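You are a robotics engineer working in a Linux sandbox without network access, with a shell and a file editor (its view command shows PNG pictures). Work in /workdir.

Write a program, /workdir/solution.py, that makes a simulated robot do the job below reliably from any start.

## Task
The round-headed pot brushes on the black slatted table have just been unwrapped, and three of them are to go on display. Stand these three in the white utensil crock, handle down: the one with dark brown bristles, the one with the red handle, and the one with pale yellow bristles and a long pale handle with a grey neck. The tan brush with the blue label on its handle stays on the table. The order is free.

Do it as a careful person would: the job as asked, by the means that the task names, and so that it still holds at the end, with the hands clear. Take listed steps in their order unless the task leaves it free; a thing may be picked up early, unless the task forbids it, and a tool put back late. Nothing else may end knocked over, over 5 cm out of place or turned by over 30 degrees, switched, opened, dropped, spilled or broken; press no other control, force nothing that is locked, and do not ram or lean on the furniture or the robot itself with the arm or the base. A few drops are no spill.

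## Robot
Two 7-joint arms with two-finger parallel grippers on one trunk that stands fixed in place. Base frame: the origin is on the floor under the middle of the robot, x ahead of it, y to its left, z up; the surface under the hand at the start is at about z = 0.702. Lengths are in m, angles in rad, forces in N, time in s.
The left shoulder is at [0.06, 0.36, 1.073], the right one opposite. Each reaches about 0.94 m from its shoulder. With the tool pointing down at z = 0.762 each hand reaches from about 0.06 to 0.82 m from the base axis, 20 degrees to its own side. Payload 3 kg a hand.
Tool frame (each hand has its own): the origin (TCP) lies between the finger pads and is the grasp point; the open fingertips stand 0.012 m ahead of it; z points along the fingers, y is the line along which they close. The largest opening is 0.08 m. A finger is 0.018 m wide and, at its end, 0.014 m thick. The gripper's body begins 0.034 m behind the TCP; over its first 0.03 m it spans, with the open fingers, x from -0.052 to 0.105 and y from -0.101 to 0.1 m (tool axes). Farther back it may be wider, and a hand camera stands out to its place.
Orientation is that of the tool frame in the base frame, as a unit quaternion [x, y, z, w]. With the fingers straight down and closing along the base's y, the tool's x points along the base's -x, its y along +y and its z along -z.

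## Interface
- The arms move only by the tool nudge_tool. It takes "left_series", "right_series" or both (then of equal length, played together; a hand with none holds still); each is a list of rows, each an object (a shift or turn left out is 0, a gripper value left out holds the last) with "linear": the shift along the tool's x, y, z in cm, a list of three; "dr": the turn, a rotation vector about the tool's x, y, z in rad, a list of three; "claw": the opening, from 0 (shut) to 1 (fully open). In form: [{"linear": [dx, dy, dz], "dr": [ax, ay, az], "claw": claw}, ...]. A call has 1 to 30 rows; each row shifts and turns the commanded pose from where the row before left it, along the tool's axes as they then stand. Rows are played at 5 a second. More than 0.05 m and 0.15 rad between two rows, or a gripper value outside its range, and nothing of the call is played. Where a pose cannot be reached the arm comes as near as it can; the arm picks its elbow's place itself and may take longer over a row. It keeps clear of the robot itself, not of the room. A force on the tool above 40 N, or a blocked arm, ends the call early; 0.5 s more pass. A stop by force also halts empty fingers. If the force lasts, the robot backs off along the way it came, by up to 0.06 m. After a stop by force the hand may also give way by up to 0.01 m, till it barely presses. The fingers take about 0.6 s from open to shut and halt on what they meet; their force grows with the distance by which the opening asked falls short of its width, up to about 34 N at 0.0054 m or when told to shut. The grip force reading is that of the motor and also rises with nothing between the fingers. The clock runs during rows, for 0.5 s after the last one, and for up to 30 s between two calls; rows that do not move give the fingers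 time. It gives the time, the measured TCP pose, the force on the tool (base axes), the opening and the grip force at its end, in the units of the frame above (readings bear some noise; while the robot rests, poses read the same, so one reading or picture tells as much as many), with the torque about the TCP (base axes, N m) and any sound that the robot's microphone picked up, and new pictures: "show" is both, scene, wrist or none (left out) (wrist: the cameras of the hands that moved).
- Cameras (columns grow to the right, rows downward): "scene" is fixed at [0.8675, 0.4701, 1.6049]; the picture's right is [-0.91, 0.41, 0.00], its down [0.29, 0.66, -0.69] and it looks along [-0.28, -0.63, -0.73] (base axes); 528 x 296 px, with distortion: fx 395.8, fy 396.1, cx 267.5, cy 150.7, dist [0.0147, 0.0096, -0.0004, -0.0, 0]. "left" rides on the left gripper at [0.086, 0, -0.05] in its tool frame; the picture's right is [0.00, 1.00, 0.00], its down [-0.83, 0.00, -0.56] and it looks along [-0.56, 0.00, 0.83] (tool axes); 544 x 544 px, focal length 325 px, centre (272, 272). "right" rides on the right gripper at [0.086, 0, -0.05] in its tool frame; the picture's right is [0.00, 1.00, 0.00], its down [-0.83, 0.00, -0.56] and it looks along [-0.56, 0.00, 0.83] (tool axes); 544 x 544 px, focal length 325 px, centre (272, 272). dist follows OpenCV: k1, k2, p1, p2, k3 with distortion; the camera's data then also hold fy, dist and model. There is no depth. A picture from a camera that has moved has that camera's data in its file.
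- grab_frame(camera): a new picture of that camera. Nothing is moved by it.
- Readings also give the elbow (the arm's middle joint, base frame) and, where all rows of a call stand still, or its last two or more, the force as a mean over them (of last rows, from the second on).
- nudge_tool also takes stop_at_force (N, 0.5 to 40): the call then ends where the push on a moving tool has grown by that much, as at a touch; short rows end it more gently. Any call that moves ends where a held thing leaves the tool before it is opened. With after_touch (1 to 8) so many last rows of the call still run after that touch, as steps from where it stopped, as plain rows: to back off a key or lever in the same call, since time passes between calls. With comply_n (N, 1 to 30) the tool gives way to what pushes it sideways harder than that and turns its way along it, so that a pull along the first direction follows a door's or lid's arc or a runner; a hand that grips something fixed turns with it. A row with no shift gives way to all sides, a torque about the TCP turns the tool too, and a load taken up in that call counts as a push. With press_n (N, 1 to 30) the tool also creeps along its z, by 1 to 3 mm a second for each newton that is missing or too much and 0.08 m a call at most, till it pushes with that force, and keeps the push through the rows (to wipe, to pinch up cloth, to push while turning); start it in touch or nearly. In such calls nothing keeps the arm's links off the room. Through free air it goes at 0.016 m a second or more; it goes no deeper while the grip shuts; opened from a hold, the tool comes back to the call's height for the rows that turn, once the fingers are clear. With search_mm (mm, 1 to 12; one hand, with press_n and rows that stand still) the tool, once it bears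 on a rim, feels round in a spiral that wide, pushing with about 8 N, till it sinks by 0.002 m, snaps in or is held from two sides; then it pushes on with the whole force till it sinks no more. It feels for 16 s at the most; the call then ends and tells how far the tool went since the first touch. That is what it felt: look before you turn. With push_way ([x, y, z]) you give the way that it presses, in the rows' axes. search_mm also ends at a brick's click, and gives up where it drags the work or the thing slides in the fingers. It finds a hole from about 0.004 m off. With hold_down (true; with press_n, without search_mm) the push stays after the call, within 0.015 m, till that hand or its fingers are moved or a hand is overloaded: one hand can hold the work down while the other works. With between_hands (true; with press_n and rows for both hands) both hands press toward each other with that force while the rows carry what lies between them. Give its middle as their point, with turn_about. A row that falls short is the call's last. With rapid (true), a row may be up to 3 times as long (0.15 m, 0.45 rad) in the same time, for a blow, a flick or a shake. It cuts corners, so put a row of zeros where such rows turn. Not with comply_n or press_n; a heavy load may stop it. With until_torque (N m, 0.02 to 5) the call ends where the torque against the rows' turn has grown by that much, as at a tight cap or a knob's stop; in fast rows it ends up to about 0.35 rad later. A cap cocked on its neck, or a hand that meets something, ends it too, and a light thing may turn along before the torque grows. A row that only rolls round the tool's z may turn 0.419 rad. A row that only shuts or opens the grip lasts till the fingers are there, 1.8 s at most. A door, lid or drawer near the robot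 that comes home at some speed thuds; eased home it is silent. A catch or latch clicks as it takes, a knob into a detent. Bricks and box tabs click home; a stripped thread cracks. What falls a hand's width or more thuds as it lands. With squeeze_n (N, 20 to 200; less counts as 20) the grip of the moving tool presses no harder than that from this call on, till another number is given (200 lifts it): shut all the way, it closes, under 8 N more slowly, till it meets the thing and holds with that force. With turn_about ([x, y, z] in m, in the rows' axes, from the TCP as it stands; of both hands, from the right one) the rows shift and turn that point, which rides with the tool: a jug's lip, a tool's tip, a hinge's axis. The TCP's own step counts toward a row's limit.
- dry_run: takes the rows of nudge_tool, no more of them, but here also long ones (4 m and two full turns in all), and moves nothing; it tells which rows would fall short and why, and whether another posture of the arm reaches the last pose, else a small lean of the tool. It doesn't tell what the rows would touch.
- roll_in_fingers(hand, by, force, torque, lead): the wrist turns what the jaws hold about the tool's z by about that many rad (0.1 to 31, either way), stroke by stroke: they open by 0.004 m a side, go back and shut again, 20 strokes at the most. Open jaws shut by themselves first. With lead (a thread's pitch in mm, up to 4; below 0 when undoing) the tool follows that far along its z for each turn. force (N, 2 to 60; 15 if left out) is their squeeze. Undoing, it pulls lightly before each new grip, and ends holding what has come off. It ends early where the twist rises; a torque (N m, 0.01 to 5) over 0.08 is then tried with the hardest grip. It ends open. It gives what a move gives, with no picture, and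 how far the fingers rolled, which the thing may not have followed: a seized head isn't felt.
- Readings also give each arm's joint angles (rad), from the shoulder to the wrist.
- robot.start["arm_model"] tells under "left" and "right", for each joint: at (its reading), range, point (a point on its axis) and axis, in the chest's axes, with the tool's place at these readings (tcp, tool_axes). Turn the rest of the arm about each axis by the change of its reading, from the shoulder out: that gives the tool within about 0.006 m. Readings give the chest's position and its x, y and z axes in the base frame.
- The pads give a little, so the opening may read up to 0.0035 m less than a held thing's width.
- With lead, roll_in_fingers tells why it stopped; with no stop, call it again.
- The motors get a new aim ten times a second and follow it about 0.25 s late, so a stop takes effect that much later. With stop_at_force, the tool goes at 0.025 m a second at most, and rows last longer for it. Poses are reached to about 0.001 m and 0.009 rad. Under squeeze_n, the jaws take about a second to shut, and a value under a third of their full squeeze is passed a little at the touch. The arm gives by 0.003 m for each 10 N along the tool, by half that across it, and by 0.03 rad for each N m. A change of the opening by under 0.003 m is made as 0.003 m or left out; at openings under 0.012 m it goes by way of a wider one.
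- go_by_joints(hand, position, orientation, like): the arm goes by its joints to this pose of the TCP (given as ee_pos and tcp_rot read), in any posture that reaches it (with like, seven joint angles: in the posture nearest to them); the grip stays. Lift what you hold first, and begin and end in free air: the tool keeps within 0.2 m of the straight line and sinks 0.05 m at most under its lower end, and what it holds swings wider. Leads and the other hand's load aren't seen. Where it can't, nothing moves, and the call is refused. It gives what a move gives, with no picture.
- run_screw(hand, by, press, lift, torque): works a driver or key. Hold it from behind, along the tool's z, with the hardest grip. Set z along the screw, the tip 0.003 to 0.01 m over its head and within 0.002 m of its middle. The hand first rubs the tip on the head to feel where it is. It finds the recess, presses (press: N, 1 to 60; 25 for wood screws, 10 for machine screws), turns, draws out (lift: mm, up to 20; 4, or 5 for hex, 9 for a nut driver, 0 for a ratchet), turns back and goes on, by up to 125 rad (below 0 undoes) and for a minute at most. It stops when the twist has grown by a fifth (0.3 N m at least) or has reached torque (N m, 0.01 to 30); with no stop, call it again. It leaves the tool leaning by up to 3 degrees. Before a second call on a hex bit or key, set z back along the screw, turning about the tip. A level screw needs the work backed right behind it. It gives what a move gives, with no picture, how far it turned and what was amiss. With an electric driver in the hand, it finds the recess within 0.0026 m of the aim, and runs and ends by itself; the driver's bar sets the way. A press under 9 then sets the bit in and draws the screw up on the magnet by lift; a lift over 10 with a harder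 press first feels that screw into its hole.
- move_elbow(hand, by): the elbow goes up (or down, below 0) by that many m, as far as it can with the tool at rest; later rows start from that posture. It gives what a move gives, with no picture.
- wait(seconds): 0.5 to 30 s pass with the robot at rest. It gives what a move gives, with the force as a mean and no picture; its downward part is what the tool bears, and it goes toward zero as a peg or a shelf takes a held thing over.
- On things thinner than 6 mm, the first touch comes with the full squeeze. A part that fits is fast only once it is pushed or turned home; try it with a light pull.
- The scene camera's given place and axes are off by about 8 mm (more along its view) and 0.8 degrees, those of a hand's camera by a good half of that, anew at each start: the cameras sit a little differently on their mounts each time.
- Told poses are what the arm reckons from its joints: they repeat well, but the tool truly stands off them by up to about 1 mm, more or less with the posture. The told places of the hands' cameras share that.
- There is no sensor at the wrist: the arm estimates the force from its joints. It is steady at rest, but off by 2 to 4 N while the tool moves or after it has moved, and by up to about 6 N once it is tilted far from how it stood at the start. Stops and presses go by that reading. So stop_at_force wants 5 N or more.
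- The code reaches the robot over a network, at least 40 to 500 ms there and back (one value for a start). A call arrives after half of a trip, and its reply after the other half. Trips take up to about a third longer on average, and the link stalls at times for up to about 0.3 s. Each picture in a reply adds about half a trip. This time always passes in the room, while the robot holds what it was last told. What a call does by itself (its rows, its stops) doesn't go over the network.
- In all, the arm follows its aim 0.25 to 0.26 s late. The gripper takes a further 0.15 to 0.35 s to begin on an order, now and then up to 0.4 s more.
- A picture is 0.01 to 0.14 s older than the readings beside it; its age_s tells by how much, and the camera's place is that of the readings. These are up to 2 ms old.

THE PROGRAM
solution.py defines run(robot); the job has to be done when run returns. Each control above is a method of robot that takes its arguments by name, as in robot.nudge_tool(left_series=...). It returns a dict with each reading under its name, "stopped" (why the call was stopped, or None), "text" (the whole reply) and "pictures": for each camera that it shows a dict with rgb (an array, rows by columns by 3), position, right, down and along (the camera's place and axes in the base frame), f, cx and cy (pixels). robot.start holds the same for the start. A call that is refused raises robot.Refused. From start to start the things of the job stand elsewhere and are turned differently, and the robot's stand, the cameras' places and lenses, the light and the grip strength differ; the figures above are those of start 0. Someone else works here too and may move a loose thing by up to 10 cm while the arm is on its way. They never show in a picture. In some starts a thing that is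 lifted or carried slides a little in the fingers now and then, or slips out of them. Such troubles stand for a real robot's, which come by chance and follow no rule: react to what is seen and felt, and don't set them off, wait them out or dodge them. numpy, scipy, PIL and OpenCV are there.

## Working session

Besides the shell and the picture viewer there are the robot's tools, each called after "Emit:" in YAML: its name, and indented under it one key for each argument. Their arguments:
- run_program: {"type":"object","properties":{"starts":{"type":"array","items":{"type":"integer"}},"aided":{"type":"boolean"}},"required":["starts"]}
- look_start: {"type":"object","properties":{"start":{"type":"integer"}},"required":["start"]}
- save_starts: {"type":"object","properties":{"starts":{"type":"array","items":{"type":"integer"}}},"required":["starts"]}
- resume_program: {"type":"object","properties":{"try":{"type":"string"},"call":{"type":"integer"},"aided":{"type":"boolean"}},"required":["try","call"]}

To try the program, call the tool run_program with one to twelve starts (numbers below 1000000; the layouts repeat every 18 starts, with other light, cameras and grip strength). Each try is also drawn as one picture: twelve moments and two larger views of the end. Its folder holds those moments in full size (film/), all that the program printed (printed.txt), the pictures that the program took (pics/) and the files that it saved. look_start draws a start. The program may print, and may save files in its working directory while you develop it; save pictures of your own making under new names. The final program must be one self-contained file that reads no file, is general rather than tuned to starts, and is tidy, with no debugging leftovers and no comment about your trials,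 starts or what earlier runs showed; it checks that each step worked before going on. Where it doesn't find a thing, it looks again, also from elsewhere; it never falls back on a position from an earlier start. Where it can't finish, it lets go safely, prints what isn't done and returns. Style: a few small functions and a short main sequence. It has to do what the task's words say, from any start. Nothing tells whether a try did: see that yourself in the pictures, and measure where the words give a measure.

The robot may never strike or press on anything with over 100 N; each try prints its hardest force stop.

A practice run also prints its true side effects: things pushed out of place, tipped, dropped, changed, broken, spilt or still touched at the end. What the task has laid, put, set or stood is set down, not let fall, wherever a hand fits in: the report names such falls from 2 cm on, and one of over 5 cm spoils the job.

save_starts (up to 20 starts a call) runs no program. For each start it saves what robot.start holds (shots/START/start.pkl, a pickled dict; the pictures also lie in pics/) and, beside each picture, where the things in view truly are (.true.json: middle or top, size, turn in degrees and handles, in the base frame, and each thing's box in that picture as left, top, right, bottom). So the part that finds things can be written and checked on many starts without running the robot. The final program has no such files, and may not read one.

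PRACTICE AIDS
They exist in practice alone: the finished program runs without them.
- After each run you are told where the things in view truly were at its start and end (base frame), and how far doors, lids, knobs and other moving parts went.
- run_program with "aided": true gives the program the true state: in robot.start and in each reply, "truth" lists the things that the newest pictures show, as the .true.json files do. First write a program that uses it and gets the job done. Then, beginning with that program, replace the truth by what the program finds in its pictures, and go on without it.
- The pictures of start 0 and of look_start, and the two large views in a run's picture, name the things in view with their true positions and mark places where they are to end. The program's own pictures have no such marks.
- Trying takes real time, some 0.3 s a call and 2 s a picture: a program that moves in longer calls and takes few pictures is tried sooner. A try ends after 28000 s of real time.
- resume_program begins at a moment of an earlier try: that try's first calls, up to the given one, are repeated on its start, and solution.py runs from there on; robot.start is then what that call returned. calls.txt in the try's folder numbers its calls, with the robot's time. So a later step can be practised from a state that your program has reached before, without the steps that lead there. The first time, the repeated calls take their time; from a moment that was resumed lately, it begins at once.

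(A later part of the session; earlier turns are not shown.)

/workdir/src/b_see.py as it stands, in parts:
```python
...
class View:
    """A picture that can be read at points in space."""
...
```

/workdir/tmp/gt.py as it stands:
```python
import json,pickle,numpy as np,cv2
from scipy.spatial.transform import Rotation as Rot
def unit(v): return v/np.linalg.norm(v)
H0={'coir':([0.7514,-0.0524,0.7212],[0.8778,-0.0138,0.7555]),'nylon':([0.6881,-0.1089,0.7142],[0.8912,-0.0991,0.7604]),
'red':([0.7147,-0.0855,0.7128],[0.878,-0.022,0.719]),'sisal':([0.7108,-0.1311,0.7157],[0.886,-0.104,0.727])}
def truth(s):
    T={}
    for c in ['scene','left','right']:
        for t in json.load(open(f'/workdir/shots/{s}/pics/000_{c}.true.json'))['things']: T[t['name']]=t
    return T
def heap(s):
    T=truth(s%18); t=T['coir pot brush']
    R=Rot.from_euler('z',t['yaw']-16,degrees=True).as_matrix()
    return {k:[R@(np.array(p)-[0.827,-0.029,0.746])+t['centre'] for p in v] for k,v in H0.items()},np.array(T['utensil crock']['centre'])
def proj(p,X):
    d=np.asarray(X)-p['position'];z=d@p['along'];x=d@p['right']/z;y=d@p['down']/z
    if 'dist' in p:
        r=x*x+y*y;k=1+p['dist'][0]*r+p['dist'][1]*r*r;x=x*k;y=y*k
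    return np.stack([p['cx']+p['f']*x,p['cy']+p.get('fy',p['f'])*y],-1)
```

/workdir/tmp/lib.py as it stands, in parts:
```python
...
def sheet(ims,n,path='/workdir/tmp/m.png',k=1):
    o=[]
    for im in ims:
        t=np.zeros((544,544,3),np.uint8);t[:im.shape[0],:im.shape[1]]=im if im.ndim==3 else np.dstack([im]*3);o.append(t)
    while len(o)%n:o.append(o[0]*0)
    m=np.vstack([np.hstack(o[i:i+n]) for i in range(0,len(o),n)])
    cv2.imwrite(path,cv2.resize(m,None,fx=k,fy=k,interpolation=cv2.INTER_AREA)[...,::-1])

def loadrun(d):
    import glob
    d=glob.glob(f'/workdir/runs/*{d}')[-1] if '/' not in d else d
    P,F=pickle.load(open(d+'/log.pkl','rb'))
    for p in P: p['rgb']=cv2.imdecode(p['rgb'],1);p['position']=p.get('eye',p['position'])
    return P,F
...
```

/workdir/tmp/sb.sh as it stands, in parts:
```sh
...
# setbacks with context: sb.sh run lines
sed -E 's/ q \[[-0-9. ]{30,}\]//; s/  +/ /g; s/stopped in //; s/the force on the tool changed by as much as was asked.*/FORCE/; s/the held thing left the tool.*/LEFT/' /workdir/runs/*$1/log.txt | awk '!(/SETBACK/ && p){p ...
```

Emit:
run_program:
  starts: [360,362,366,368,370,371,372,373,376,377,367,374]
  aided: true

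```text
start 360: the program ran to its end; ended at 229 s after 120 calls; force stops 0; side effects: none; picture: runs/010_start360/film.png
truly, at the start (base frame, m): coir pot brush middle [0.827, -0.029, 0.746], turned 16.0 degrees; utensil crock middle [0.476, -0.051, 0.782], turned -22.0 degrees; nylon pot brush middle [0.798, -0.102, 0.739], turned 4.0 degrees; red-handled pot brush middle [0.806, -0.049, 0.716], turned 21.0 degrees
truly, at the end (base frame, m): coir pot brush middle [0.471, -0.068, 0.799], turned -105.0 degrees; utensil crock middle [0.476, -0.051, 0.782], turned -22.0 degrees; nylon pot brush middle [0.508, -0.023, 0.842], turned 39.0 degrees; red-handled pot brush middle [0.445, -0.028, 0.827], turned 137.0 degrees
All three brushes stand in the crock.

start 362: the program ran to its end; ended at 236 s after 125 calls; force stops 0; side effects: none; picture: runs/010_start362/film.png
truly, at the start (base frame, m): coir pot brush middle [0.679, 0.127, 0.746], turned 106.0 degrees; utensil crock middle [0.693, -0.19, 0.782], turned -43.0 degrees; nylon pot brush middle [0.752, 0.098, 0.739], turned 94.0 degrees; red-handled pot brush middle [0.699, 0.106, 0.716], turned 111.0 degrees
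truly, at the end (base frame, m): coir pot brush middle [0.702, -0.211, 0.8], turned -134.0 degrees; utensil crock middle [0.693, -0.19, 0.782], turned -43.0 degrees; nylon pot brush middle [0.66, -0.162, 0.842], turned 128.0 degrees; red-handled pot brush middle [0.7, -0.155, 0.827], turned 65.0 degrees
All three brushes stand in the crock.

start 366: the program ran to its end; ended at 222 s after 120 calls; force stops 0; side effects: none; picture: runs/010_start366/film.png
truly, at the start (base frame, m): coir pot brush middle [0.777, 0.021, 0.746], turned 16.0 degrees; utensil crock middle [0.343, -0.08, 0.782], turned 113.0 degrees; nylon pot brush middle [0.748, -0.052, 0.739], turned 4.0 degrees; red-handled pot brush middle [0.756, 0.001, 0.716], turned 21.0 degrees
truly, at the end (base frame, m): coir pot brush middle [0.349, -0.064, 0.799], turned 72.0 degrees; utensil crock middle [0.343, -0.08, 0.782], turned 113.0 degrees; nylon pot brush middle [0.357, -0.121, 0.842], turned -74.0 degrees; red-handled pot brush middle [0.304, -0.087, 0.826], turned -164.0 degrees
All three brushes stand in the crock.

start 368: the program ran to its end; ended at 231 s after 120 calls; force stops 0; side effects: none; picture: runs/010_start368/film.png
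truly, at the start (base frame, m): coir pot brush middle [0.827, -0.029, 0.746], turned 16.0 degrees; utensil crock middle [0.393, -0.106, 0.782], turned -173.0 degrees; nylon pot brush middle [0.798, -0.102, 0.739], turned 4.0 degrees; red-handled pot brush middle [0.806, -0.049, 0.716], turned 21.0 degrees
truly, at the end (base frame, m): coir pot brush middle [0.389, -0.122, 0.799], turned -106.0 degrees; utensil crock middle [0.393, -0.106, 0.782], turned -173.0 degrees; nylon pot brush middle [0.43, -0.083, 0.842], turned 30.0 degrees; red-handled pot brush middle [0.365, -0.079, 0.827], turned 132.0 degrees
All three brushes stand in the crock.

start 370: the program ran to its end; ended at 1339 s after 749 calls; force stops 0; side effects: none; picture: runs/010_start370/film.png
truly, at the start (base frame, m): coir pot brush middle [0.777, 0.071, 0.746], turned 16.0 degrees; utensil crock middle [0.316, -0.114, 0.782], turned 147.0 degrees; nylon pot brush middle [0.748, -0.002, 0.739], turned 4.0 degrees; red-handled pot brush middle [0.756, 0.051, 0.716], turned 21.0 degrees; sauce ladle sleeve middle [0.599, -0.235, 0.709]
truly, at the end (base frame, m): coir pot brush middle [0.318, -0.093, 0.798], turned -6.0 degrees; utensil crock middle [0.316, -0.115, 0.782], turned 146.0 degrees; nylon pot brush middle [0.311, -0.143, 0.828], turned -139.0 degrees; red-handled pot brush middle [0.278, -0.108, 0.827], turned 166.0 degrees
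Setback with the pale yellow brush: the hand was held up.
Setback with the pale yellow brush: the hand was held up.
Setback with the pale yellow brush: the hand was held up.
Setback with the pale yellow brush: the hand was held up.
Setback with the pale yellow brush: the hand was held up.
Setback with the pale yellow brush: it was not found on the table.
Setback with the pale yellow brush: it was not found on the table.
Setback with the pale yellow brush: it was not found on the table.
Setback with the pale yellow brush: the hand was held up.
Setback with the pale yellow brush: it was not found on the table.
Setback with the pale yellow brush: the hand was held up.
Setback with the pale yellow brush: it was not found on the table.
Setback with the pale yellow brush: the hand was held up.
Setback with the pale yellow brush: the hand was held up.
Setback with the pale yellow brush: it was not found on the table.
Setback with the pale yellow brush: it was not found on the table.
Setback with the pale yellow brush: it was not found on the table.
Setback with the pale yellow brush: it was not found on the table.
Setback with the pale yellow brush: it was not found on the table.
Setback with the pale yellow brush: it was not found on the table.
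Setback with the pale yellow brush: it was not found on the table.
Setback with the pale yellow brush: it was not found on the table.
Setback with the pale yellow brush: it was not found on the table.
Setback with the pale yellow brush: it was not found on the table.
Not done: no pale yellow brush stands in the crock.

start 371: the program ran to its end; ended at 259 s after 122 calls; force stops 0; side effects: none; picture: runs/010_start371/film.png
truly, at the start (base frame, m): coir pot brush middle [0.827, 0.021, 0.746], turned 16.0 degrees; utensil crock middle [0.476, -0.028, 0.782], turned 168.0 degrees; nylon pot brush middle [0.798, -0.052, 0.739], turned 4.0 degrees; red-handled pot brush middle [0.806, 0.001, 0.716], turned 21.0 degrees; sauce ladle sleeve middle [0.649, -0.285, 0.709]
truly, at the end (base frame, m): coir pot brush middle [0.478, -0.011, 0.799], turned 76.0 degrees; utensil crock middle [0.476, -0.028, 0.782], turned 168.0 degrees; nylon pot brush middle [0.5, -0.063, 0.842], turned -49.0 degrees; red-handled pot brush middle [0.439, -0.041, 0.827], turned -163.0 degrees
All three brushes stand in the crock.

start 372: the program ran to its end; ended at 243 s after 120 calls; force stops 0; side effects: none; picture: runs/010_start372/film.png
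truly, at the start (base frame, m): coir pot brush middle [0.777, 0.071, 0.746], turned 16.0 degrees; utensil crock middle [0.431, -0.039, 0.782], turned 64.0 degrees; nylon pot brush middle [0.748, -0.002, 0.739], turned 4.0 degrees; red-handled pot brush middle [0.756, 0.051, 0.716], turned 21.0 degrees; sauce ladle sleeve middle [0.599, -0.235, 0.709]
truly, at the end (base frame, m): coir pot brush middle [0.428, -0.021, 0.799], turned 52.0 degrees; utensil crock middle [0.431, -0.039, 0.782], turned 64.0 degrees; nylon pot brush middle [0.419, -0.058, 0.824], turned -135.0 degrees; red-handled pot brush middle [0.466, -0.054, 0.827], turned -9.0 degrees
All three brushes stand in the crock.

start 373: the program ran to its end; ended at 259 s after 120 calls; force stops 0; side effects: none; picture: runs/010_start373/film.png
truly, at the start (base frame, m): coir pot brush middle [0.777, 0.021, 0.746], turned 16.0 degrees; utensil crock middle [0.436, 0.013, 0.782], turned 60.0 degrees; nylon pot brush middle [0.748, -0.052, 0.739], turned 4.0 degrees; red-handled pot brush middle [0.756, 0.001, 0.716], turned 21.0 degrees; sauce ladle sleeve middle [0.599, -0.285, 0.709]
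truly, at the end (base frame, m): coir pot brush middle [0.437, 0.028, 0.799], turned 75.0 degrees; utensil crock middle [0.436, 0.013, 0.782], turned 60.0 degrees; nylon pot brush middle [0.463, -0.021, 0.842], turned -53.0 degrees; red-handled pot brush middle [0.398, 0.002, 0.827], turned -160.0 degrees
All three brushes stand in the crock.

start 376: the program ran to its end; ended at 251 s after 122 calls; force stops 0; side effects: none; picture: runs/010_start376/film.png
truly, at the start (base frame, m): coir pot brush middle [0.827, 0.021, 0.746], turned 16.0 degrees; utensil crock middle [0.409, -0.142, 0.782], turned -65.0 degrees; nylon pot brush middle [0.798, -0.052, 0.739], turned 4.0 degrees; red-handled pot brush middle [0.806, 0.001, 0.716], turned 21.0 degrees; sauce ladle sleeve middle [0.649, -0.285, 0.709]; flat brush sleeve middle [0.728, -0.35, 0.71]
truly, at the end (base frame, m): coir pot brush middle [0.411, -0.126, 0.799], turned 84.0 degrees; utensil crock middle [0.409, -0.142, 0.782], turned -65.0 degrees; nylon pot brush middle [0.437, -0.175, 0.843], turned -47.0 degrees; red-handled pot brush middle [0.372, -0.154, 0.827], turned -163.0 degrees
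All three brushes stand in the crock.

start 377: the program ran to its end; ended at 254 s after 124 calls; force stops 0; side effects: none; picture: runs/010_start377/film.png
truly, at the start (base frame, m): coir pot brush middle [0.827, -0.029, 0.746], turned 16.0 degrees; utensil crock middle [0.432, -0.133, 0.782], turned -77.0 degrees; nylon pot brush middle [0.798, -0.102, 0.739], turned 4.0 degrees; red-handled pot brush middle [0.806, -0.049, 0.716], turned 21.0 degrees
truly, at the end (base frame, m): coir pot brush middle [0.433, -0.114, 0.8], turned 86.0 degrees; utensil crock middle [0.432, -0.133, 0.782], turned -77.0 degrees; nylon pot brush middle [0.405, -0.166, 0.842], turned -129.0 degrees; red-handled pot brush middle [0.467, -0.148, 0.826], turned -20.0 degrees
All three brushes stand in the crock.

start 367: the program ran to its end; ended at 262 s after 120 calls; force stops 0; side effects: none; picture: runs/010_start367/film.png
truly, at the start (base frame, m): coir pot brush middle [0.777, 0.071, 0.746], turned 16.0 degrees; utensil crock middle [0.367, -0.292, 0.782], turned -174.0 degrees; nylon pot brush middle [0.748, -0.002, 0.739], turned 4.0 degrees; red-handled pot brush middle [0.756, 0.051, 0.716], turned 21.0 degrees; sauce ladle sleeve middle [0.599, -0.235, 0.709]; flat brush sleeve middle [0.678, -0.3, 0.71]; laundry brush middle [0.775, -0.239, 0.738], turned 5.0 degrees; laundry brush sleeve middle [0.772, -0.239, 0.718]
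truly, at the end (base frame, m): coir pot brush middle [0.383, -0.287, 0.799], turned 11.0 degrees; utensil crock middle [0.367, -0.292, 0.782], turned -174.0 degrees; nylon pot brush middle [0.359, -0.335, 0.842], turned -99.0 degrees; red-handled pot brush middle [0.348, -0.257, 0.827], turned 119.0 degrees
All three brushes stand in the crock.

start 374: the program ran to its end; ended at 226 s after 122 calls; force stops 0; side effects: none; picture: runs/010_start374/film.png
truly, at the start (base frame, m): coir pot brush middle [0.827, 0.021, 0.746], turned 16.0 degrees; utensil crock middle [0.342, -0.223, 0.782], turned 87.0 degrees; nylon pot brush middle [0.798, -0.052, 0.739], turned 4.0 degrees; red-handled pot brush middle [0.806, 0.001, 0.716], turned 21.0 degrees; sauce ladle sleeve middle [0.649, -0.285, 0.709]
truly, at the end (base frame, m): coir pot brush middle [0.343, -0.209, 0.799], turned 78.0 degrees; utensil crock middle [0.342, -0.223, 0.782], turned 87.0 degrees; nylon pot brush middle [0.307, -0.25, 0.843], turned -159.0 degrees; red-handled pot brush middle [0.372, -0.249, 0.827], turned -35.0 degrees
All three brushes stand in the crock.
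```

```bash
cd /workdir && sed -E 's/ q \[[-0-9. ]{30,}\]//; s/  +/ /g; s/stopped in //; s/the force on the tool changed by as much as was asked.*/FORCE/' runs/010_start370/log.txt | sed -n 62,175p | cut -c1-170
```

```text
39 nudge r t70 [ 0.321 -0.106 0.986] w 0.0456 F [0.9, 0.8, -0.7] 
== survey
 plan left [ 0.271 -0.114 1.12 ] z [ 0. 0. -1.] x [-1. 0. 0.] {'left': -0.1, 'right': -0.1}
40 go_by r t73 [ 0.33 -0.63 1.153] w 0.0456 F [1.4, 0.2, 1.1] dlike 0.02 
41 go_by_joints REFUSED [0.27136414083077387, -0.11358436506452597, 1.12] it found no way there; nothing moved
42 nudge l t78 [ 0.272 -0.113 1.12 ] w 0.0445 F [-0.6, 0.3, 0.2] 
43 pic 11 left
 crock q 0.54 [ 0.315 -0.114 0.862] ERR [-1. 0.]
 standing dark brown q 0.94 [ 0.333 -0.093 0.845] [0.069 0.045 0.997] [ 0.556 0.828 -0.076] ERR [0 1 8]
== pick_up pale yellow
44 pic 12 scene
 spot pale yellow q 0.78 [0.822 0.016 0.759] [0.972 0.048 0.229] [-0.229 -0.023 0.973] ERR [-17 14 2]
 plan left [0.635 0.012 1.12 ] z [ 0. 0. -1.] x [-1. 0. 0.] {'left': -0.1, 'right': -0.1}
45 go_by l t83 [0.634 0.012 1.12 ] w 0.0445 F [-0.2, -0.3, 1.8] dlike 0.01 
46 pic 13 left
 spot pale yellow q 0.68 [0.837 0.003 0.762] [0.972 0.057 0.23 ] [-0.229 -0.024 0.973] ERR [-3 0 2]
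 plan right [ 0.745 -0.002 0.742] z [ 0.23 0.013 -0.973] x [-0.972 -0.057 -0.23 ] {'left': 0.02, 'right': 0.0}
47 go_by l t86 [0.33 0.63 1.153] w 0.0445 F [-0.4, 0.1, 0.7] dlike 0.01 
48 nudge r t88 [ 0.33 -0.63 1.153] w 0.0359 F [0.7, 0.3, 0.6] 
 plan right [ 0.682 -0.002 0.96 ] z [ 0.149 0. -0.989] x [-0.989 0. -0.149] {'right': -0.45}
49 go_by r t92 [ 0.685 -0.064 0.961] w 0.0359 F [2.1, -0.3, 0.9] dlike 0.01 
50 pic 14 right
51 go_by r t93 [0.678 0.057 0.96 ] w 0.0359 F [1.5, -0.9, 0.1] dlike 0.03 
52 pic 15 right
 fit pale yellow q [0.83 0.97 0.82 0.9 ] [0.837 0.003 0.76 ] [0.97 0.055 0.236] [-0.242 0.174 0.954] ERR [-2 0 -1]
 plan right [ 0.746 -0.002 0.74 ] z [ 0.236 0.013 -0.972] x [-0.97 -0.055 -0.236] {'right': 0.0}
53 go_by r t96 [ 0.696 -0.004 0.942] w 0.0359 F [-0.8, -0.1, 0.0] dlike 0.01 
54 nudge r t97 [ 0.735 -0.003 0.788] w 0.0359 F [1.1, 0.0, -0.6] 
55 pic 16 right
 fit pale yellow q [0.65 0.72 0.82 0.9 0.69] [0.837 0.003 0.76 ] [0.97 0.056 0.235] [-0.242 0.19 0.952] ERR [-3 0 -1]
 plan right [ 0.746 -0.002 0.74 ] z [ 0.235 0.013 -0.972] x [-0.97 -0.056 -0.235] {'right': 0.0}
56 nudge r t100 [ 0.746 -0.002 0.74 ] w 0.0359 F [1.5, -1.3, 0.8] 
57 nudge r t102 [ 0.746 -0.003 0.74 ] w 0.0156 F [1.8, -1.8, 2.0] 
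58 nudge r t104 [ 0.726 -0.003 0.817] w 0.0156 F [1.0, -0.8, -1.6] 
59 nudge r t105 [ 0.69 -0.005 0.972] w 0.0156 F [1.5, -0.5, -0.6] 
== hand_over right
 plan right [0.418 0.04 1.029] z [ 0.158 0.704 -0.692] x [-0.337 -0.62 -0.708] {'right': 0.4}
60 go_by r t109 [0.418 0.04 1.029] w 0.0156 F [-1.7, -0.6, 0.4] dlike 0.05 
61 nudge l t110 [0.33 0.63 1.153] w 0.0796 F [0.4, -1.5, 0.3] 
62 go_by l t112 [0.398 0.233 1.186] w 0.0796 F [-1.4, -2.4, 2.0] dlike 0.02 
63 pic 17 left
64 nudge l t114 [0.517 0.161 1.179] w 0.0796 F [-2.8, -2.2, 1.7] 
65 pic 18 left
 fit pale yellow q [0.32 0.03 0.51 0.18] [0.452 0.1 1.095] [0.341 0.622 0.704] [-0.335 -0.62 0.71 ] ERR [-1 -1 1]
66 nudge l t115 [0.477 0.144 1.144] w 0.0796 F [-0.9, -0.9, 2.5] 
67 nudge l t118 [0.458 0.113 1.111] w 0.0796 F [-1.0, -2.3, 1.3] 
68 nudge l t120 [0.459 0.113 1.11 ] w 0.0328 F [-1.4, -1.8, 3.2] 
69 nudge r t122 [0.419 0.04 1.029] w 0.0445 F [-1.8, -0.3, 0.6] 
70 nudge r t123 [ 0.402 -0.03 1.099] w 0.0445 F [-2.7, -1.0, 1.4] 
71 go_by r t126 [ 0.33 -0.631 1.153] w 0.0445 F [1.2, -0.4, 0.7] dlike 0.01 
== lower_into_crock left
 plan left [ 0.007 -0.041 0.077] z [ 0.173 -0.979 -0.112] x [ 0.019 -0.11 0.994] {'left': 1.08}
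72 go_by l t129 [ 0.327 -0.181 1.177] w 0.0328 F [-0.9, 1.4, -0.6] dlike 0.04 
73 pic 19 left
 fit pale yellow q [0.63 0.76 0.69] [ 0.324 -0.179 1.154] [ 0.005 -0.117 0.993] [ 0.184 -0.976 -0.116] ERR [-2 0 0]
 crock q 0.50 [ 0.315 -0.113 0.862] ERR [-1. 1.]
74 nudge l t134 [ 0.329 -0.172 1.095] w 0.0328 F [-1.2, 0.8, 1.2] 
75 pic 20 left
 fit pale yellow q [0.61 0.74 0.68] [ 0.324 -0.17 1.074] [ 0.01 -0.109 0.994] [ 0.179 -0.978 -0.109] ERR [-2 2 1]
 crock q 0.45 [ 0.316 -0.115 0.862] ERR [ 0. -1.]
76 nudge l t139 [ 0.328 -0.159 0.984] w 0.0328 F [0.0, 0.9, 1.2] 
77 nudge l t142 [ 0.328 -0.156 0.958] w 0.0328 F [-1.3, 0.1, 1.5] STOP row 11 (left hand): FORCE
78 nudge l t144 [ 0.328 -0.156 0.958] w 0.0456 F [-1.3, 0.1, 1.8] 
79 nudge l t145 [ 0.328 -0.155 1.078] w 0.0456 F [-1.8, -0.6, 0.2] 
== survey
 plan left [ 0.273 -0.115 1.12 ] z [ 0. 0. -1.] x [-1. 0. 0.] {'left': -0.1, 'right': -0.1}
80 go_by l t146 [ 0.272 -0.115 1.12 ] w 0.0456 F [-1.6, -1.3, 0.1] dlike 0.11 
81 pic 21 left
 crock q 0.49 [ 0.315 -0.114 0.862] ERR [-1. 0.]
 standing dark brown q 0.94 [ 0.33 -0.095 0.847] [0.065 0.094 0.993] [ 0.509 0.853 -0.114] ERR [1 2 2]
 standing pale yellow q 0.49 [ 0.338 -0.183 0.917] [ 0.123 -0.334 0.934] [-0.262 0.897 0.356] ERR [-14 2 -1]
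 plan left [0.272 0.006 1.12 ] z [ 0. 0. -1.] x [-1. 0. 0.] {'left': -0.1, 'right': -0.1}
82 go_by l t149 [0.272 0.007 1.12 ] w 0.0456 F [-0.6, -0.3, 0.6] dlike 0.01 
83 pic 22 left
 standing pale yellow q 0.46 [ 0.336 -0.18 0.926] [ 0.115 -0.282 0.953] [0.135 0.954 0.266] ERR [-6 0 1]
 plan left [ 0.272 -0.234 1.12 ] z [ 0. 0. -1.] x [-1. 0. 0.] {'left': -0.1, 'right': 0.09}
84 go_by l t151 [ 0.272 -0.234 1.12 ] w 0.0456 F [-0.1, 0.4, 1.3] dlike 0.04 
85 pic 23 left
 standing pale yellow q 0.47 [ 0.333 -0.176 0.93 ] [ 0.083 -0.219 0.972] [-0.177 0.957 0.231] ERR [-4 -1 0]
== pick_up pale yellow
 plan left [ 0.651 -0.002 1.12 ] z [ 0. 0. -1.] x [-1. 0. 0.] {'left': -0.1, 'right': -0.1}
86 go_by l t154 [ 0.651 -0.001 1.119] w 0.0456 F [-0.7, 0.7, 1.3] dlike 0.02 
87 pic 24 left
 spot pale yellow q 0.28 [0.831 0.383 0.76 ] [-0.73 -0.644 0.23 ] [0.176 0.148 0.973] ERR [-829 -71 89]
88 pic 25 scene
 spot pale yellow q 0.33 [ 0.188 -0.324 0.718] [-0.984 -0.179 0.02 ] [ 0.023 -0.018 1. ] ERR [ 69 143 -124]
 plan left [ 0.176 -0.307 1.12 ] z [ 0. 0. -1.] x [-1. 0. 0.] {'left': -0.1, 'right': 0.08}
89 go_by_joints REFUSED [0.17553376146565963, -0.30706542865070086, 1.12] it found no way there; nothing moved
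90 nudge l t160 [ 0.207 -0.288 1.118] w 0.0456 F [-0.3, 0.0, 1.5] 
!! SETBACK in pick_up the hand was held up
== clear_hands
91 nudge l t161 [ 0.207 -0.289 1.218] w 0.0456 F [-0.2, 0.8, 0.1] 
92 go_by l t165 [0.33 0.63 1.153] w 0.0456 F [-0.5, 0.1, 0.3] dlike 0.01 
== survey
 plan left [ 0.272 -0.114 1.12 ] z [ 0. 0. -1.] x [-1. 0. 0.] {'left': -0.1, 'right': -0.1}
93 go_by l t169 [ 0.271 -0.114 1.12 ] w 0.0456 F [0.6, 0.6, 0.5] dlike 0.09 
94 pic 26 left
 crock q 0.55 [ 0.316 -0.114 0.862] ERR [-0. 0.]
 standing dark brown q 0.93 [ 0.332 -0.094 0.846] [0.065 0.097 0.993] [ 0.499 0.859 -0.116] ERR [1 4 3]
 standing pale yellow q 0.5 [ 0.337 -0.18 0.924] [ 0.115 -0.281 0.953] [-0.049 0.956 0.288] ERR [-8 1 0]
 plan left [0.272 0.006 1.12 ] z [ 0. 0. -1.] x [-1. 0. 0.] {'left': -0.1, 'right': -0.1}
95 go_by l t172 [0.272 0.007 1.12 ] w 0.0456 F [0.4, -1.1, 1.4] dlike 0.03 
96 pic 27 left
 standing pale yellow q 0.47 [ 0.336 -0.179 0.928] [ 0.122 -0.284 0.951] [0.043 0.959 0.281] ERR [-5 -1 2]
 plan left [ 0.272 -0.234 1.12 ] z [ 0. 0. -1.] x [-1. 0. 0.] {'left': -0.1, 'right': 0.09}
97 go_by l t174 [ 0.273 -0.234 1.12 ] w 0.0456 F [0.5, 1.0, 1.3] dlike 0.04 
98 pic 28 left
 standing pale yellow q 0.49 [ 0.335 -0.176 0.926] [ 0.092 -0.229 0.969] [-0.118 0.964 0.239] ERR [-7 1 0]
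== pick_up pale yellow
 plan left [ 0.651 -0.002 1.12 ] z [ 0. 0. -1.] x [-1. 0. 0.] {'left': -0.1, 'right': -0.1}
99 go_by l t177 [ 0.649 -0.003 1.12 ] w 0.0456 F [-1.0, 0.2, 1.0] dlike 0.03 
100 pic 29 left
 spot pale yellow q 0.25 [0.893 0.418 0.737] [-0.763 -0.637 0.114] [0.066 0.099 0.993] ERR [-904 -78 -10]
101 pic 30 scene
```

View /workdir/runs/010_start370/film.png

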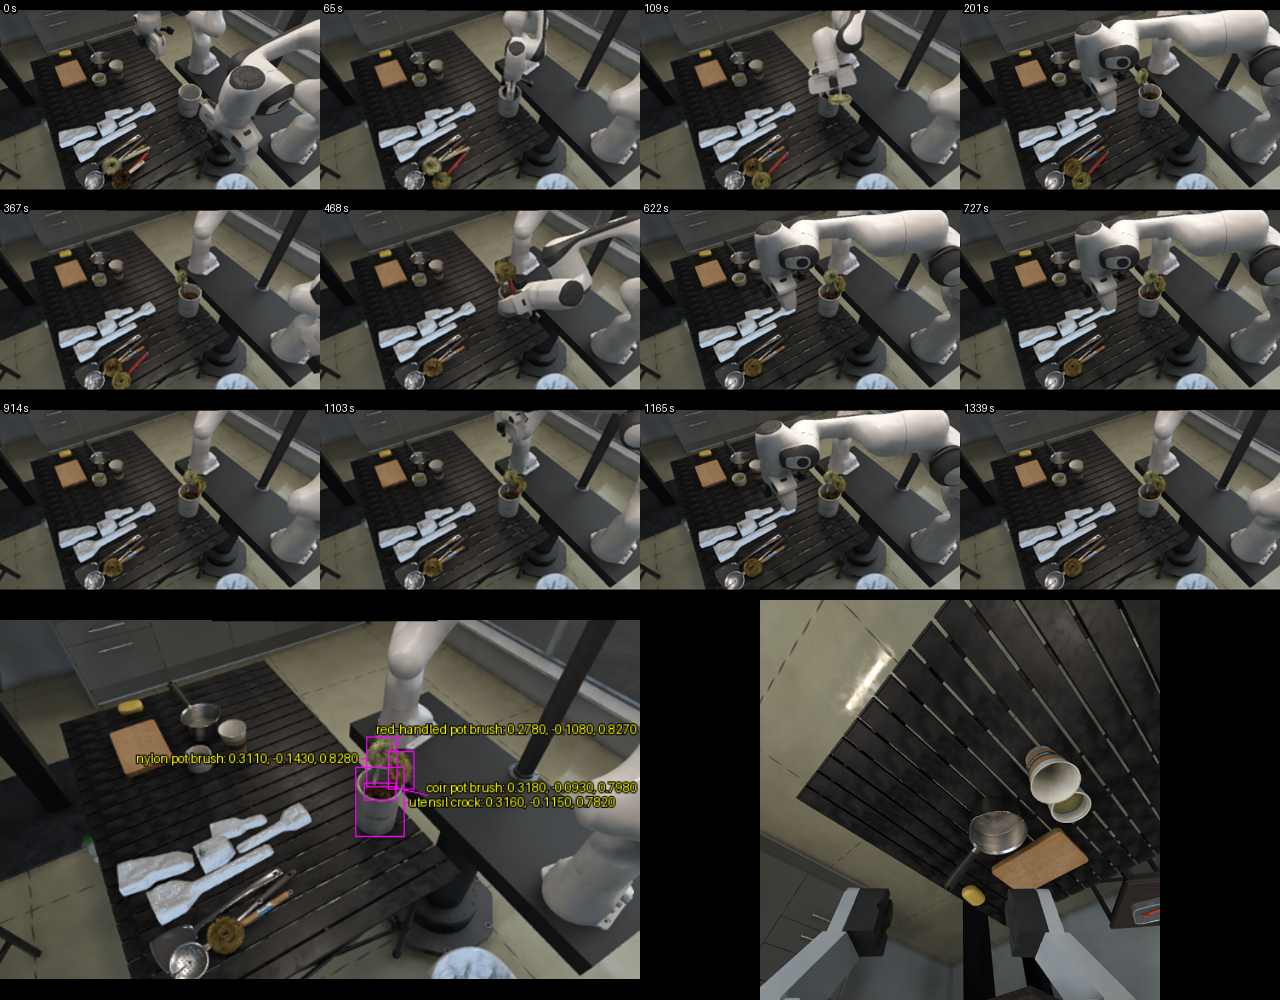

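```bash
cd /workdir/tmp && cat > t14.py <<'EOF'
from lib import *
P,F=loadrun('010_start370');ims=[];ms=[]
for i in (13,17,18,21):
    v=View(P[i]);ims.append(P[i]['rgb']);ms.append((np.dstack([v.maps['yellow'],v.maps['olive'],v.maps['wood']])*255).astype(np.uint8))
sheet(ims+ms,4,k=.8)
EOF
python3 t14.py
```

```text
(no output)
```

View /workdir/tmp/m.png

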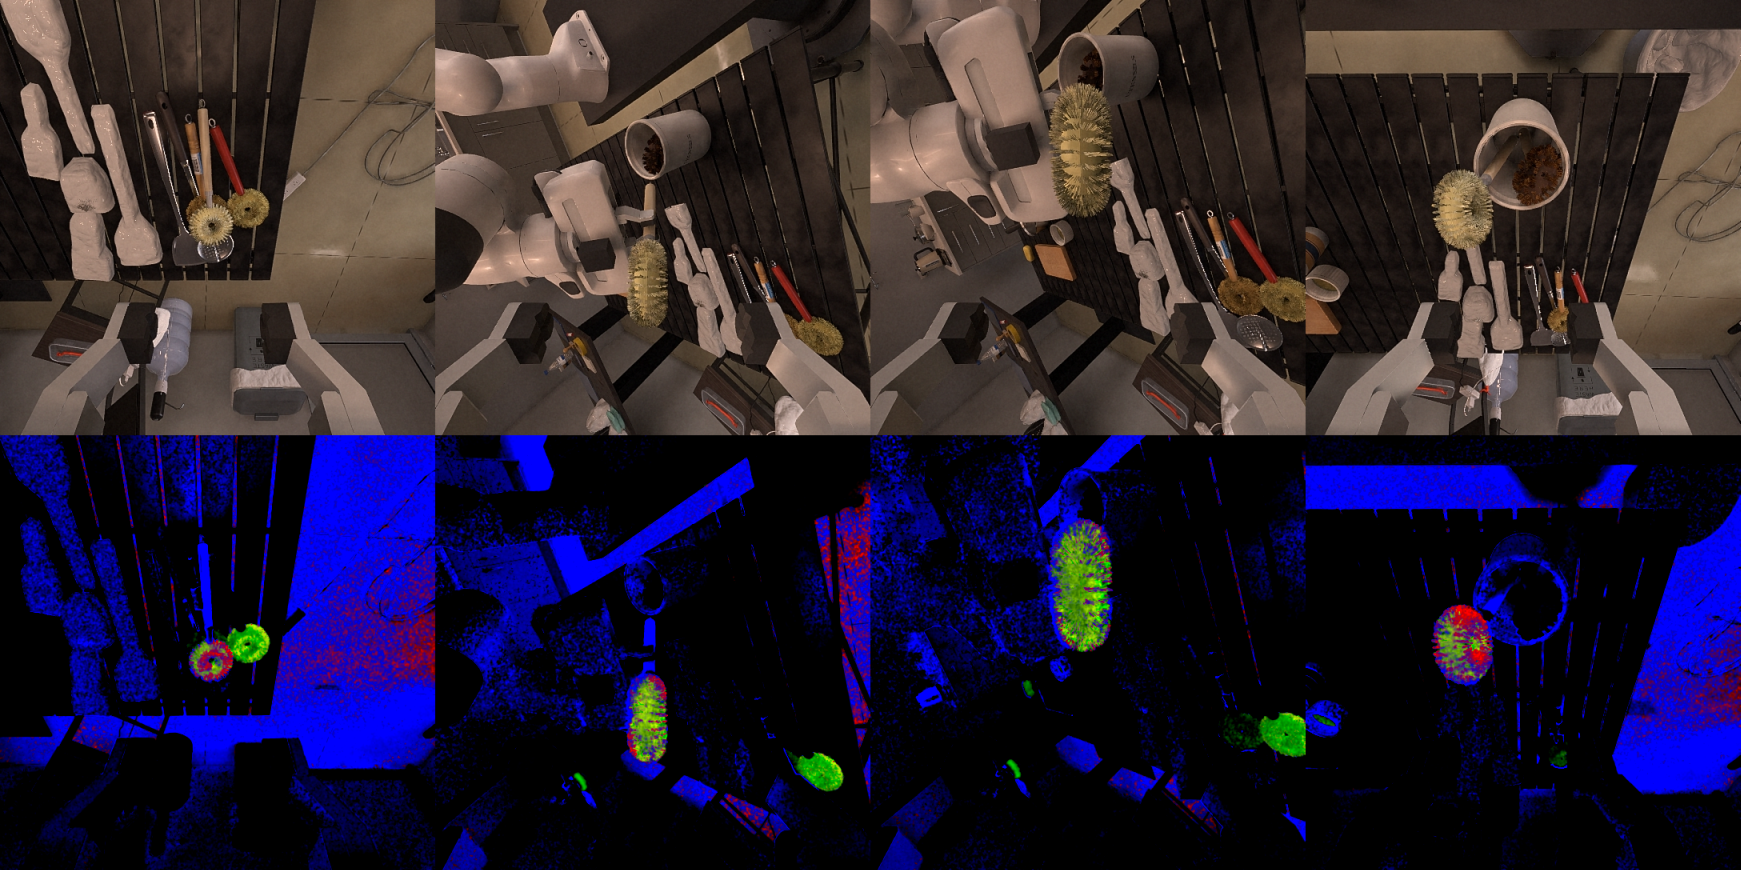

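```bash
cd /workdir/tmp && cat > t15.py <<'EOF'
from lib import *
import glob
def tints(rgb):
    log = np.log(cv2.GaussianBlur(rgb.astype(np.float32), (0, 0), 0.8) + 6)
    return (log[..., :2] - log[..., 1:])[::3,::3].reshape(-1,2), log.mean(2)[::3,::3].ravel()
def old(t,l): return np.median(t[np.linalg.norm(t,axis=1)<.16],axis=0)
def ms(t,l):
    c=np.zeros(2)
    for r in (.25,.2,.16,.12,.1,.1): c=np.median(t[np.linalg.norm(t-c,axis=1)<r],axis=0)
    return c
def ms2(t,l):
    c=np.zeros(2)
    for r in (.16,)*4: c=np.median(t[np.linalg.norm(t-c,axis=1)<r],axis=0)
    return c
if __name__=='__main__':
  for d in sorted(glob.glob('/workdir/runs/0[01][09]*')):
    P,F=loadrun(d)
    for cam in('left','right','scene'):
        T=[tints(p['rgb']) for p in P[:45] if p['cam']==cam]
        if T: print(d[-3:],cam[:1],*['| %s sd %s'%(np.round(np.mean(x,0),2),np.round(np.std(x,0),3)) for x in (np.array([f(*t) for t in T],float) for f in(old,ms,ms2))])
EOF
python3 t15.py
```

```text
199 l | [-0.03 -0.02] sd [0.011 0.013] | [-0.04 -0.04] sd [0.015 0.007] | [-0.03 -0.03] sd [0.012 0.014]
199 r | [-0.04 -0.01] sd [0.01 0.01] | [-0.04 -0.02] sd [0.011 0.009] | [-0.04 -0.01] sd [0.011 0.011]
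199 s | [0.04 0.01] sd [0. 0.] | [0.04 0.01] sd [0. 0.] | [0.04 0.01] sd [0. 0.]
201 l | [0.04 0.03] sd [0.013 0.009] | [0.05 0.03] sd [0.015 0.009] | [0.04 0.04] sd [0.013 0.01 ]
201 r | [0.01 0.  ] sd [0.015 0.015] | [ 0.01 -0.  ] sd [0.019 0.017] | [0.01 0.  ] sd [0.017 0.018]
201 s | [0.04 0.06] sd [0.001 0.001] | [0.04 0.06] sd [0.001 0.001] | [0.05 0.07] sd [0.001 0.001]
202 l | [-0.02 -0.  ] sd [0.011 0.011] | [-0.03 -0.01] sd [0.018 0.008] | [-0.03 -0.  ] sd [0.012 0.012]
202 r | [-0.04 -0.01] sd [0.011 0.015] | [-0.05 -0.02] sd [0.015 0.015] | [-0.04 -0.01] sd [0.013 0.018]
202 s | [-0.01  0.02] sd [0.001 0.002] | [-0.02  0.02] sd [0.002 0.004] | [-0.01  0.03] sd [0.001 0.002]
203 l | [-0.04 -0.03] sd [0.01  0.015] | [-0.05 -0.05] sd [0.011 0.015] | [-0.05 -0.03] sd [0.012 0.017]
203 r | [-0.04 -0.01] sd [0.013 0.023] | [-0.05 -0.02] sd [0.012 0.017] | [-0.04 -0.01] sd [0.014 0.026]
203 s | [-0.07 -0.01] sd [0.001 0.003] | [-0.07 -0.03] sd [0.002 0.004] | [-0.07 -0.01] sd [0.002 0.004]
205 l | [ 0.01 -0.02] sd [0.01  0.015] | [ 0.   -0.03] sd [0.013 0.016] | [ 0.   -0.02] sd [0.011 0.016]
205 r | [-0.02 -0.03] sd [0.015 0.019] | [-0.02 -0.03] sd [0.016 0.017] | [-0.02 -0.03] sd [0.016 0.02 ]
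205 s | [-0.07 -0.03] sd [0.001 0.001] | [-0.08 -0.05] sd [0.001 0.002] | [-0.07 -0.04] sd [0.001 0.002]
207 l | [-0.03 -0.03] sd [0.008 0.007] | [-0.03 -0.04] sd [0.013 0.005] | [-0.03 -0.04] sd [0.008 0.007]
207 r | [-0.03 -0.02] sd [0.01  0.014] | [-0.04 -0.03] sd [0.015 0.014] | [-0.03 -0.02] sd [0.012 0.015]
207 s | [-0.01  0.01] sd [0.001 0.002] | [-0.02 -0.  ] sd [0. 0.] | [-0.01  0.02] sd [0.001 0.002]
212 l | [-0.01 -0.02] sd [0.009 0.009] | [-0.02 -0.03] sd [0.014 0.005] | [-0.01 -0.02] sd [0.01  0.009]
212 r | [-0.03 -0.04] sd [0.01  0.013] | [-0.04 -0.05] sd [0.015 0.013] | [-0.03 -0.04] sd [0.012 0.015]
212 s | [-0.03 -0.01] sd [0. 0.] | [-0.03 -0.02] sd [0. 0.] | [-0.03 -0.02] sd [0. 0.]
231 l | [-0.01  0.  ] sd [0.004 0.011] | [-0.02 -0.01] sd [0.006 0.012] | [-0.01 -0.  ] sd [0.005 0.014]
231 r | [-0.07 -0.05] sd [0.005 0.002] | [-0.08 -0.06] sd [0.006 0.003] | [-0.08 -0.06] sd [0.005 0.002]
231 s | [-0.02  0.01] sd [0.    0.002] | [-0.02  0.01] sd [0.    0.003] | [-0.02  0.02] sd [0.    0.003]
360 l | [-0.03  0.  ] sd [0.004 0.006] | [-0.03 -0.  ] sd [0.008 0.002] | [-0.03  0.  ] sd [0.004 0.006]
360 r | [-0.03 -0.01] sd [0.004 0.009] | [-0.04 -0.02] sd [0.005 0.008] | [-0.03 -0.01] sd [0.005 0.011]
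360 s | [0.02 0.04] sd [0. 0.] | [0.02 0.04] sd [0. 0.] | [0.02 0.04] sd [0. 0.]
362 l | [0.   0.01] sd [0.008 0.012] | [0.   0.01] sd [0.011 0.012] | [0.   0.01] sd [0.009 0.013]
362 r | [0.01 0.01] sd [0.008 0.005] | [0.01 0.  ] sd [0.01  0.006] | [0.01 0.01] sd [0.008 0.006]
362 s | [ 0.01 -0.01] sd [0.001 0.001] | [ 0.01 -0.  ] sd [0.001 0.001] | [ 0.01 -0.01] sd [0.001 0.001]
366 l | [ 0.   -0.02] sd [0.008 0.008] | [-0.   -0.03] sd [0.012 0.009] | [ 0.   -0.02] sd [0.009 0.01 ]
366 r | [ 0.01 -0.01] sd [0.011 0.013] | [ 0.01 -0.01] sd [0.016 0.014] | [ 0.01 -0.01] sd [0.012 0.015]
366 s | [0.09 0.02] sd [0.    0.003] | [0.1  0.03] sd [0.    0.004] | [0.1  0.04] sd [0.001 0.005]
367 l | [ 0.01 -0.01] sd [0.014 0.009] | [ 0.01 -0.01] sd [0.02  0.012] | [ 0.01 -0.01] sd [0.015 0.011]
367 r | [0.04 0.01] sd [0.016 0.006] | [0.05 0.01] sd [0.019 0.007] | [0.05 0.01] sd [0.016 0.007]
367 s | [-0.04 -0.03] sd [0.001 0.001] | [-0.05 -0.04] sd [0.001 0.001] | [-0.05 -0.04] sd [0.001 0.001]
368 l | [0.04 0.05] sd [0.008 0.005] | [0.04 0.06] sd [0.007 0.007] | [0.04 0.06] sd [0.006 0.009]
368 r | [-0.03  0.01] sd [0.005 0.01 ] | [-0.03  0.01] sd [0.005 0.01 ] | [-0.03  0.01] sd [0.007 0.014]
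368 s | [-0.05  0.03] sd [0.003 0.003] | [-0.05  0.03] sd [0.003 0.004] | [-0.04  0.04] sd [0.002 0.002]
370 l | [0.12 0.06] sd [0.003 0.008] | [0.19 0.11] sd [0.018 0.011] | [0.19 0.12] sd [0.01 0.01]
370 r | [-0.   -0.01] sd [0.018 0.014] | [-0.01 -0.01] sd [0.024 0.015] | [-0.   -0.01] sd [0.02  0.015]
370 s | [0.04 0.04] sd [0.003 0.003] | [0.05 0.04] sd [0.004 0.004] | [0.05 0.05] sd [0.003 0.004]
371 l | [-0.04  0.01] sd [0.005 0.009] | [-0.04 -0.  ] sd [0.006 0.008] | [-0.04  0.01] sd [0.006 0.012]
371 r | [-0.04 -0.02] sd [0.005 0.008] | [-0.05 -0.04] sd [0.008 0.011] | [-0.05 -0.03] sd [0.007 0.012]
371 s | [0.02 0.02] sd [0.001 0.   ] | [0.01 0.01] sd [0.    0.002] | [0.02 0.02] sd [0.001 0.   ]
372 l | [ 0.   -0.02] sd [0.011 0.014] | [-0.   -0.03] sd [0.026 0.014] | [ 0.   -0.02] sd [0.012 0.016]
372 r | [0.01 0.  ] sd [0.008 0.005] | [ 0.01 -0.01] sd [0.017 0.006] | [0.01 0.  ] sd [0.008 0.007]
372 s | [-0.    0.01] sd [0.001 0.001] | [-0.  0.] sd [0.001 0.001] | [-0.    0.01] sd [0.001 0.001]
373 l | [-0.01  0.02] sd [0.01  0.014] | [-0.01  0.01] sd [0.015 0.016] | [-0.01  0.03] sd [0.011 0.017]
373 r | [0.02 0.05] sd [0.008 0.014] | [0.03 0.05] sd [0.01  0.019] | [0.03 0.06] sd [0.007 0.018]
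373 s | [-0.01  0.04] sd [0.001 0.001] | [-0.01  0.03] sd [0.002 0.002] | [-0.01  0.05] sd [0.001 0.001]
374 l | [-0.02 -0.07] sd [0.006 0.008] | [-0.03 -0.09] sd [0.013 0.007] | [-0.03 -0.08] sd [0.007 0.007]
374 r | [-0.04 -0.08] sd [0.003 0.015] | [-0.05 -0.11] sd [0.01  0.012] | [-0.05 -0.1 ] sd [0.007 0.012]
374 s | [-0.07 -0.07] sd [0.    0.002] | [-0.08 -0.08] sd [0.001 0.001] | [-0.08 -0.08] sd [0.001 0.001]
376 l | [0.   0.04] sd [0.013 0.012] | [0.01 0.04] sd [0.015 0.012] | [0.01 0.05] sd [0.014 0.013]
376 r | [0.02 0.05] sd [0.016 0.014] | [0.03 0.06] sd [0.019 0.016] | [0.03 0.06] sd [0.016 0.015]
376 s | [0.06 0.09] sd [0.001 0.002] | [0.07 0.11] sd [0.001 0.001] | [0.07 0.12] sd [0.001 0.   ]
377 l | [0.03 0.02] sd [0.007 0.006] | [0.03 0.01] sd [0.009 0.007] | [0.03 0.02] sd [0.007 0.007]
377 r | [-0.1  -0.02] sd [0.005 0.019] | [-0.13 -0.08] sd [0.006 0.008] | [-0.12 -0.07] sd [0.007 0.014]
377 s | [0.02 0.04] sd [0.001 0.001] | [0.02 0.04] sd [0.001 0.001] | [0.03 0.05] sd [0.001 0.002]
```

Emit:
save_starts:
  starts: [1001,1002,1003,1004,1005,1006,1007,1008,1009,1010,1011,1012,1013,1014,1015,1016,1017,1018,1019,1020]

```text
shots/1001: start.pkl, pics/000_scene.true.json, pics/000_right.true.json, pics/000_left.true.json
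shots/1002: start.pkl, pics/000_scene.true.json, pics/000_right.true.json, pics/000_left.true.json
shots/1003: start.pkl, pics/000_scene.true.json, pics/000_right.true.json, pics/000_left.true.json
shots/1004: start.pkl, pics/000_scene.true.json, pics/000_right.true.json, pics/000_left.true.json
shots/1005: start.pkl, pics/000_scene.true.json, pics/000_right.true.json, pics/000_left.true.json
shots/1006: start.pkl, pics/000_scene.true.json, pics/000_right.true.json, pics/000_left.true.json
shots/1007: start.pkl, pics/000_scene.true.json, pics/000_right.true.json, pics/000_left.true.json
shots/1008: start.pkl, pics/000_scene.true.json, pics/000_right.true.json, pics/000_left.true.json
shots/1009: start.pkl, pics/000_scene.true.json, pics/000_right.true.json, pics/000_left.true.json
shots/1010: start.pkl, pics/000_scene.true.json, pics/000_right.true.json, pics/000_left.true.json
shots/1011: start.pkl, pics/000_scene.true.json, pics/000_right.true.json, pics/000_left.true.json
shots/1012: start.pkl, pics/000_scene.true.json, pics/000_right.true.json, pics/000_left.true.json
shots/1013: start.pkl, pics/000_scene.true.json, pics/000_right.true.json, pics/000_left.true.json
shots/1014: start.pkl, pics/000_scene.true.json, pics/000_right.true.json, pics/000_left.true.json
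shots/1015: start.pkl, pics/000_scene.true.json, pics/000_right.true.json, pics/000_left.true.json
shots/1016: start.pkl, pics/000_scene.true.json, pics/000_right.true.json, pics/000_left.true.json
shots/1017: start.pkl, pics/000_scene.true.json, pics/000_right.true.json, pics/000_left.true.json
shots/1018: start.pkl, pics/000_scene.true.json, pics/000_right.true.json, pics/000_left.true.json
shots/1019: start.pkl, pics/000_scene.true.json, pics/000_right.true.json, pics/000_left.true.json
shots/1020: start.pkl, pics/000_scene.true.json, pics/000_right.true.json, pics/000_left.true.json
```

Emit:
save_starts:
  starts: [1021,1022,1023,1024,1025,1026,1027,1028,1029,1030,1031,1032,1033,1034,1035,1036,1037,1038,1039,1040]

```text
shots/1021: start.pkl, pics/000_scene.true.json, pics/000_right.true.json, pics/000_left.true.json
shots/1022: start.pkl, pics/000_scene.true.json, pics/000_right.true.json, pics/000_left.true.json
shots/1023: start.pkl, pics/000_scene.true.json, pics/000_right.true.json, pics/000_left.true.json
shots/1024: start.pkl, pics/000_scene.true.json, pics/000_right.true.json, pics/000_left.true.json
shots/1025: start.pkl, pics/000_scene.true.json, pics/000_right.true.json, pics/000_left.true.json
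shots/1026: start.pkl, pics/000_scene.true.json, pics/000_right.true.json, pics/000_left.true.json
shots/1027: start.pkl, pics/000_scene.true.json, pics/000_right.true.json, pics/000_left.true.json
shots/1028: start.pkl, pics/000_scene.true.json, pics/000_right.true.json, pics/000_left.true.json
shots/1029: start.pkl, pics/000_scene.true.json, pics/000_right.true.json, pics/000_left.true.json
shots/1030: start.pkl, pics/000_scene.true.json, pics/000_right.true.json, pics/000_left.true.json
shots/1031: start.pkl, pics/000_scene.true.json, pics/000_right.true.json, pics/000_left.true.json
shots/1032: start.pkl, pics/000_scene.true.json, pics/000_right.true.json, pics/000_left.true.json
shots/1033: start.pkl, pics/000_scene.true.json, pics/000_right.true.json, pics/000_left.true.json
shots/1034: start.pkl, pics/000_scene.true.json, pics/000_right.true.json, pics/000_left.true.json
shots/1035: start.pkl, pics/000_scene.true.json, pics/000_right.true.json, pics/000_left.true.json
shots/1036: start.pkl, pics/000_scene.true.json, pics/000_right.true.json, pics/000_left.true.json
shots/1037: start.pkl, pics/000_scene.true.json, pics/000_right.true.json, pics/000_left.true.json
shots/1038: start.pkl, pics/000_scene.true.json, pics/000_right.true.json, pics/000_left.true.json
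shots/1039: start.pkl, pics/000_scene.true.json, pics/000_right.true.json, pics/000_left.true.json
shots/1040: start.pkl, pics/000_scene.true.json, pics/000_right.true.json, pics/000_left.true.json
```

Emit:
save_starts:
  starts: [1041,1042,1043,1044,1045,1046,1047,1048,1049,1050,1051,1052,1053,1054,1055,1056,1057,1058,1059,1060]

```text
shots/1041: start.pkl, pics/000_scene.true.json, pics/000_right.true.json, pics/000_left.true.json
shots/1042: start.pkl, pics/000_scene.true.json, pics/000_right.true.json, pics/000_left.true.json
shots/1043: start.pkl, pics/000_scene.true.json, pics/000_right.true.json, pics/000_left.true.json
shots/1044: start.pkl, pics/000_scene.true.json, pics/000_right.true.json, pics/000_left.true.json
shots/1045: start.pkl, pics/000_scene.true.json, pics/000_right.true.json, pics/000_left.true.json
shots/1046: start.pkl, pics/000_scene.true.json, pics/000_right.true.json, pics/000_left.true.json
shots/1047: start.pkl, pics/000_scene.true.json, pics/000_right.true.json, pics/000_left.true.json
shots/1048: start.pkl, pics/000_scene.true.json, pics/000_right.true.json, pics/000_left.true.json
shots/1049: start.pkl, pics/000_scene.true.json, pics/000_right.true.json, pics/000_left.true.json
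shots/1050: start.pkl, pics/000_scene.true.json, pics/000_right.true.json, pics/000_left.true.json
shots/1051: start.pkl, pics/000_scene.true.json, pics/000_right.true.json, pics/000_left.true.json
shots/1052: start.pkl, pics/000_scene.true.json, pics/000_right.true.json, pics/000_left.true.json
shots/1053: start.pkl, pics/000_scene.true.json, pics/000_right.true.json, pics/000_left.true.json
shots/1054: start.pkl, pics/000_scene.true.json, pics/000_right.true.json, pics/000_left.true.json
shots/1055: start.pkl, pics/000_scene.true.json, pics/000_right.true.json, pics/000_left.true.json
shots/1056: start.pkl, pics/000_scene.true.json, pics/000_right.true.json, pics/000_left.true.json
shots/1057: start.pkl, pics/000_scene.true.json, pics/000_right.true.json, pics/000_left.true.json
shots/1058: start.pkl, pics/000_scene.true.json, pics/000_right.true.json, pics/000_left.true.json
shots/1059: start.pkl, pics/000_scene.true.json, pics/000_right.true.json, pics/000_left.true.json
shots/1060: start.pkl, pics/000_scene.true.json, pics/000_right.true.json, pics/000_left.true.json
```

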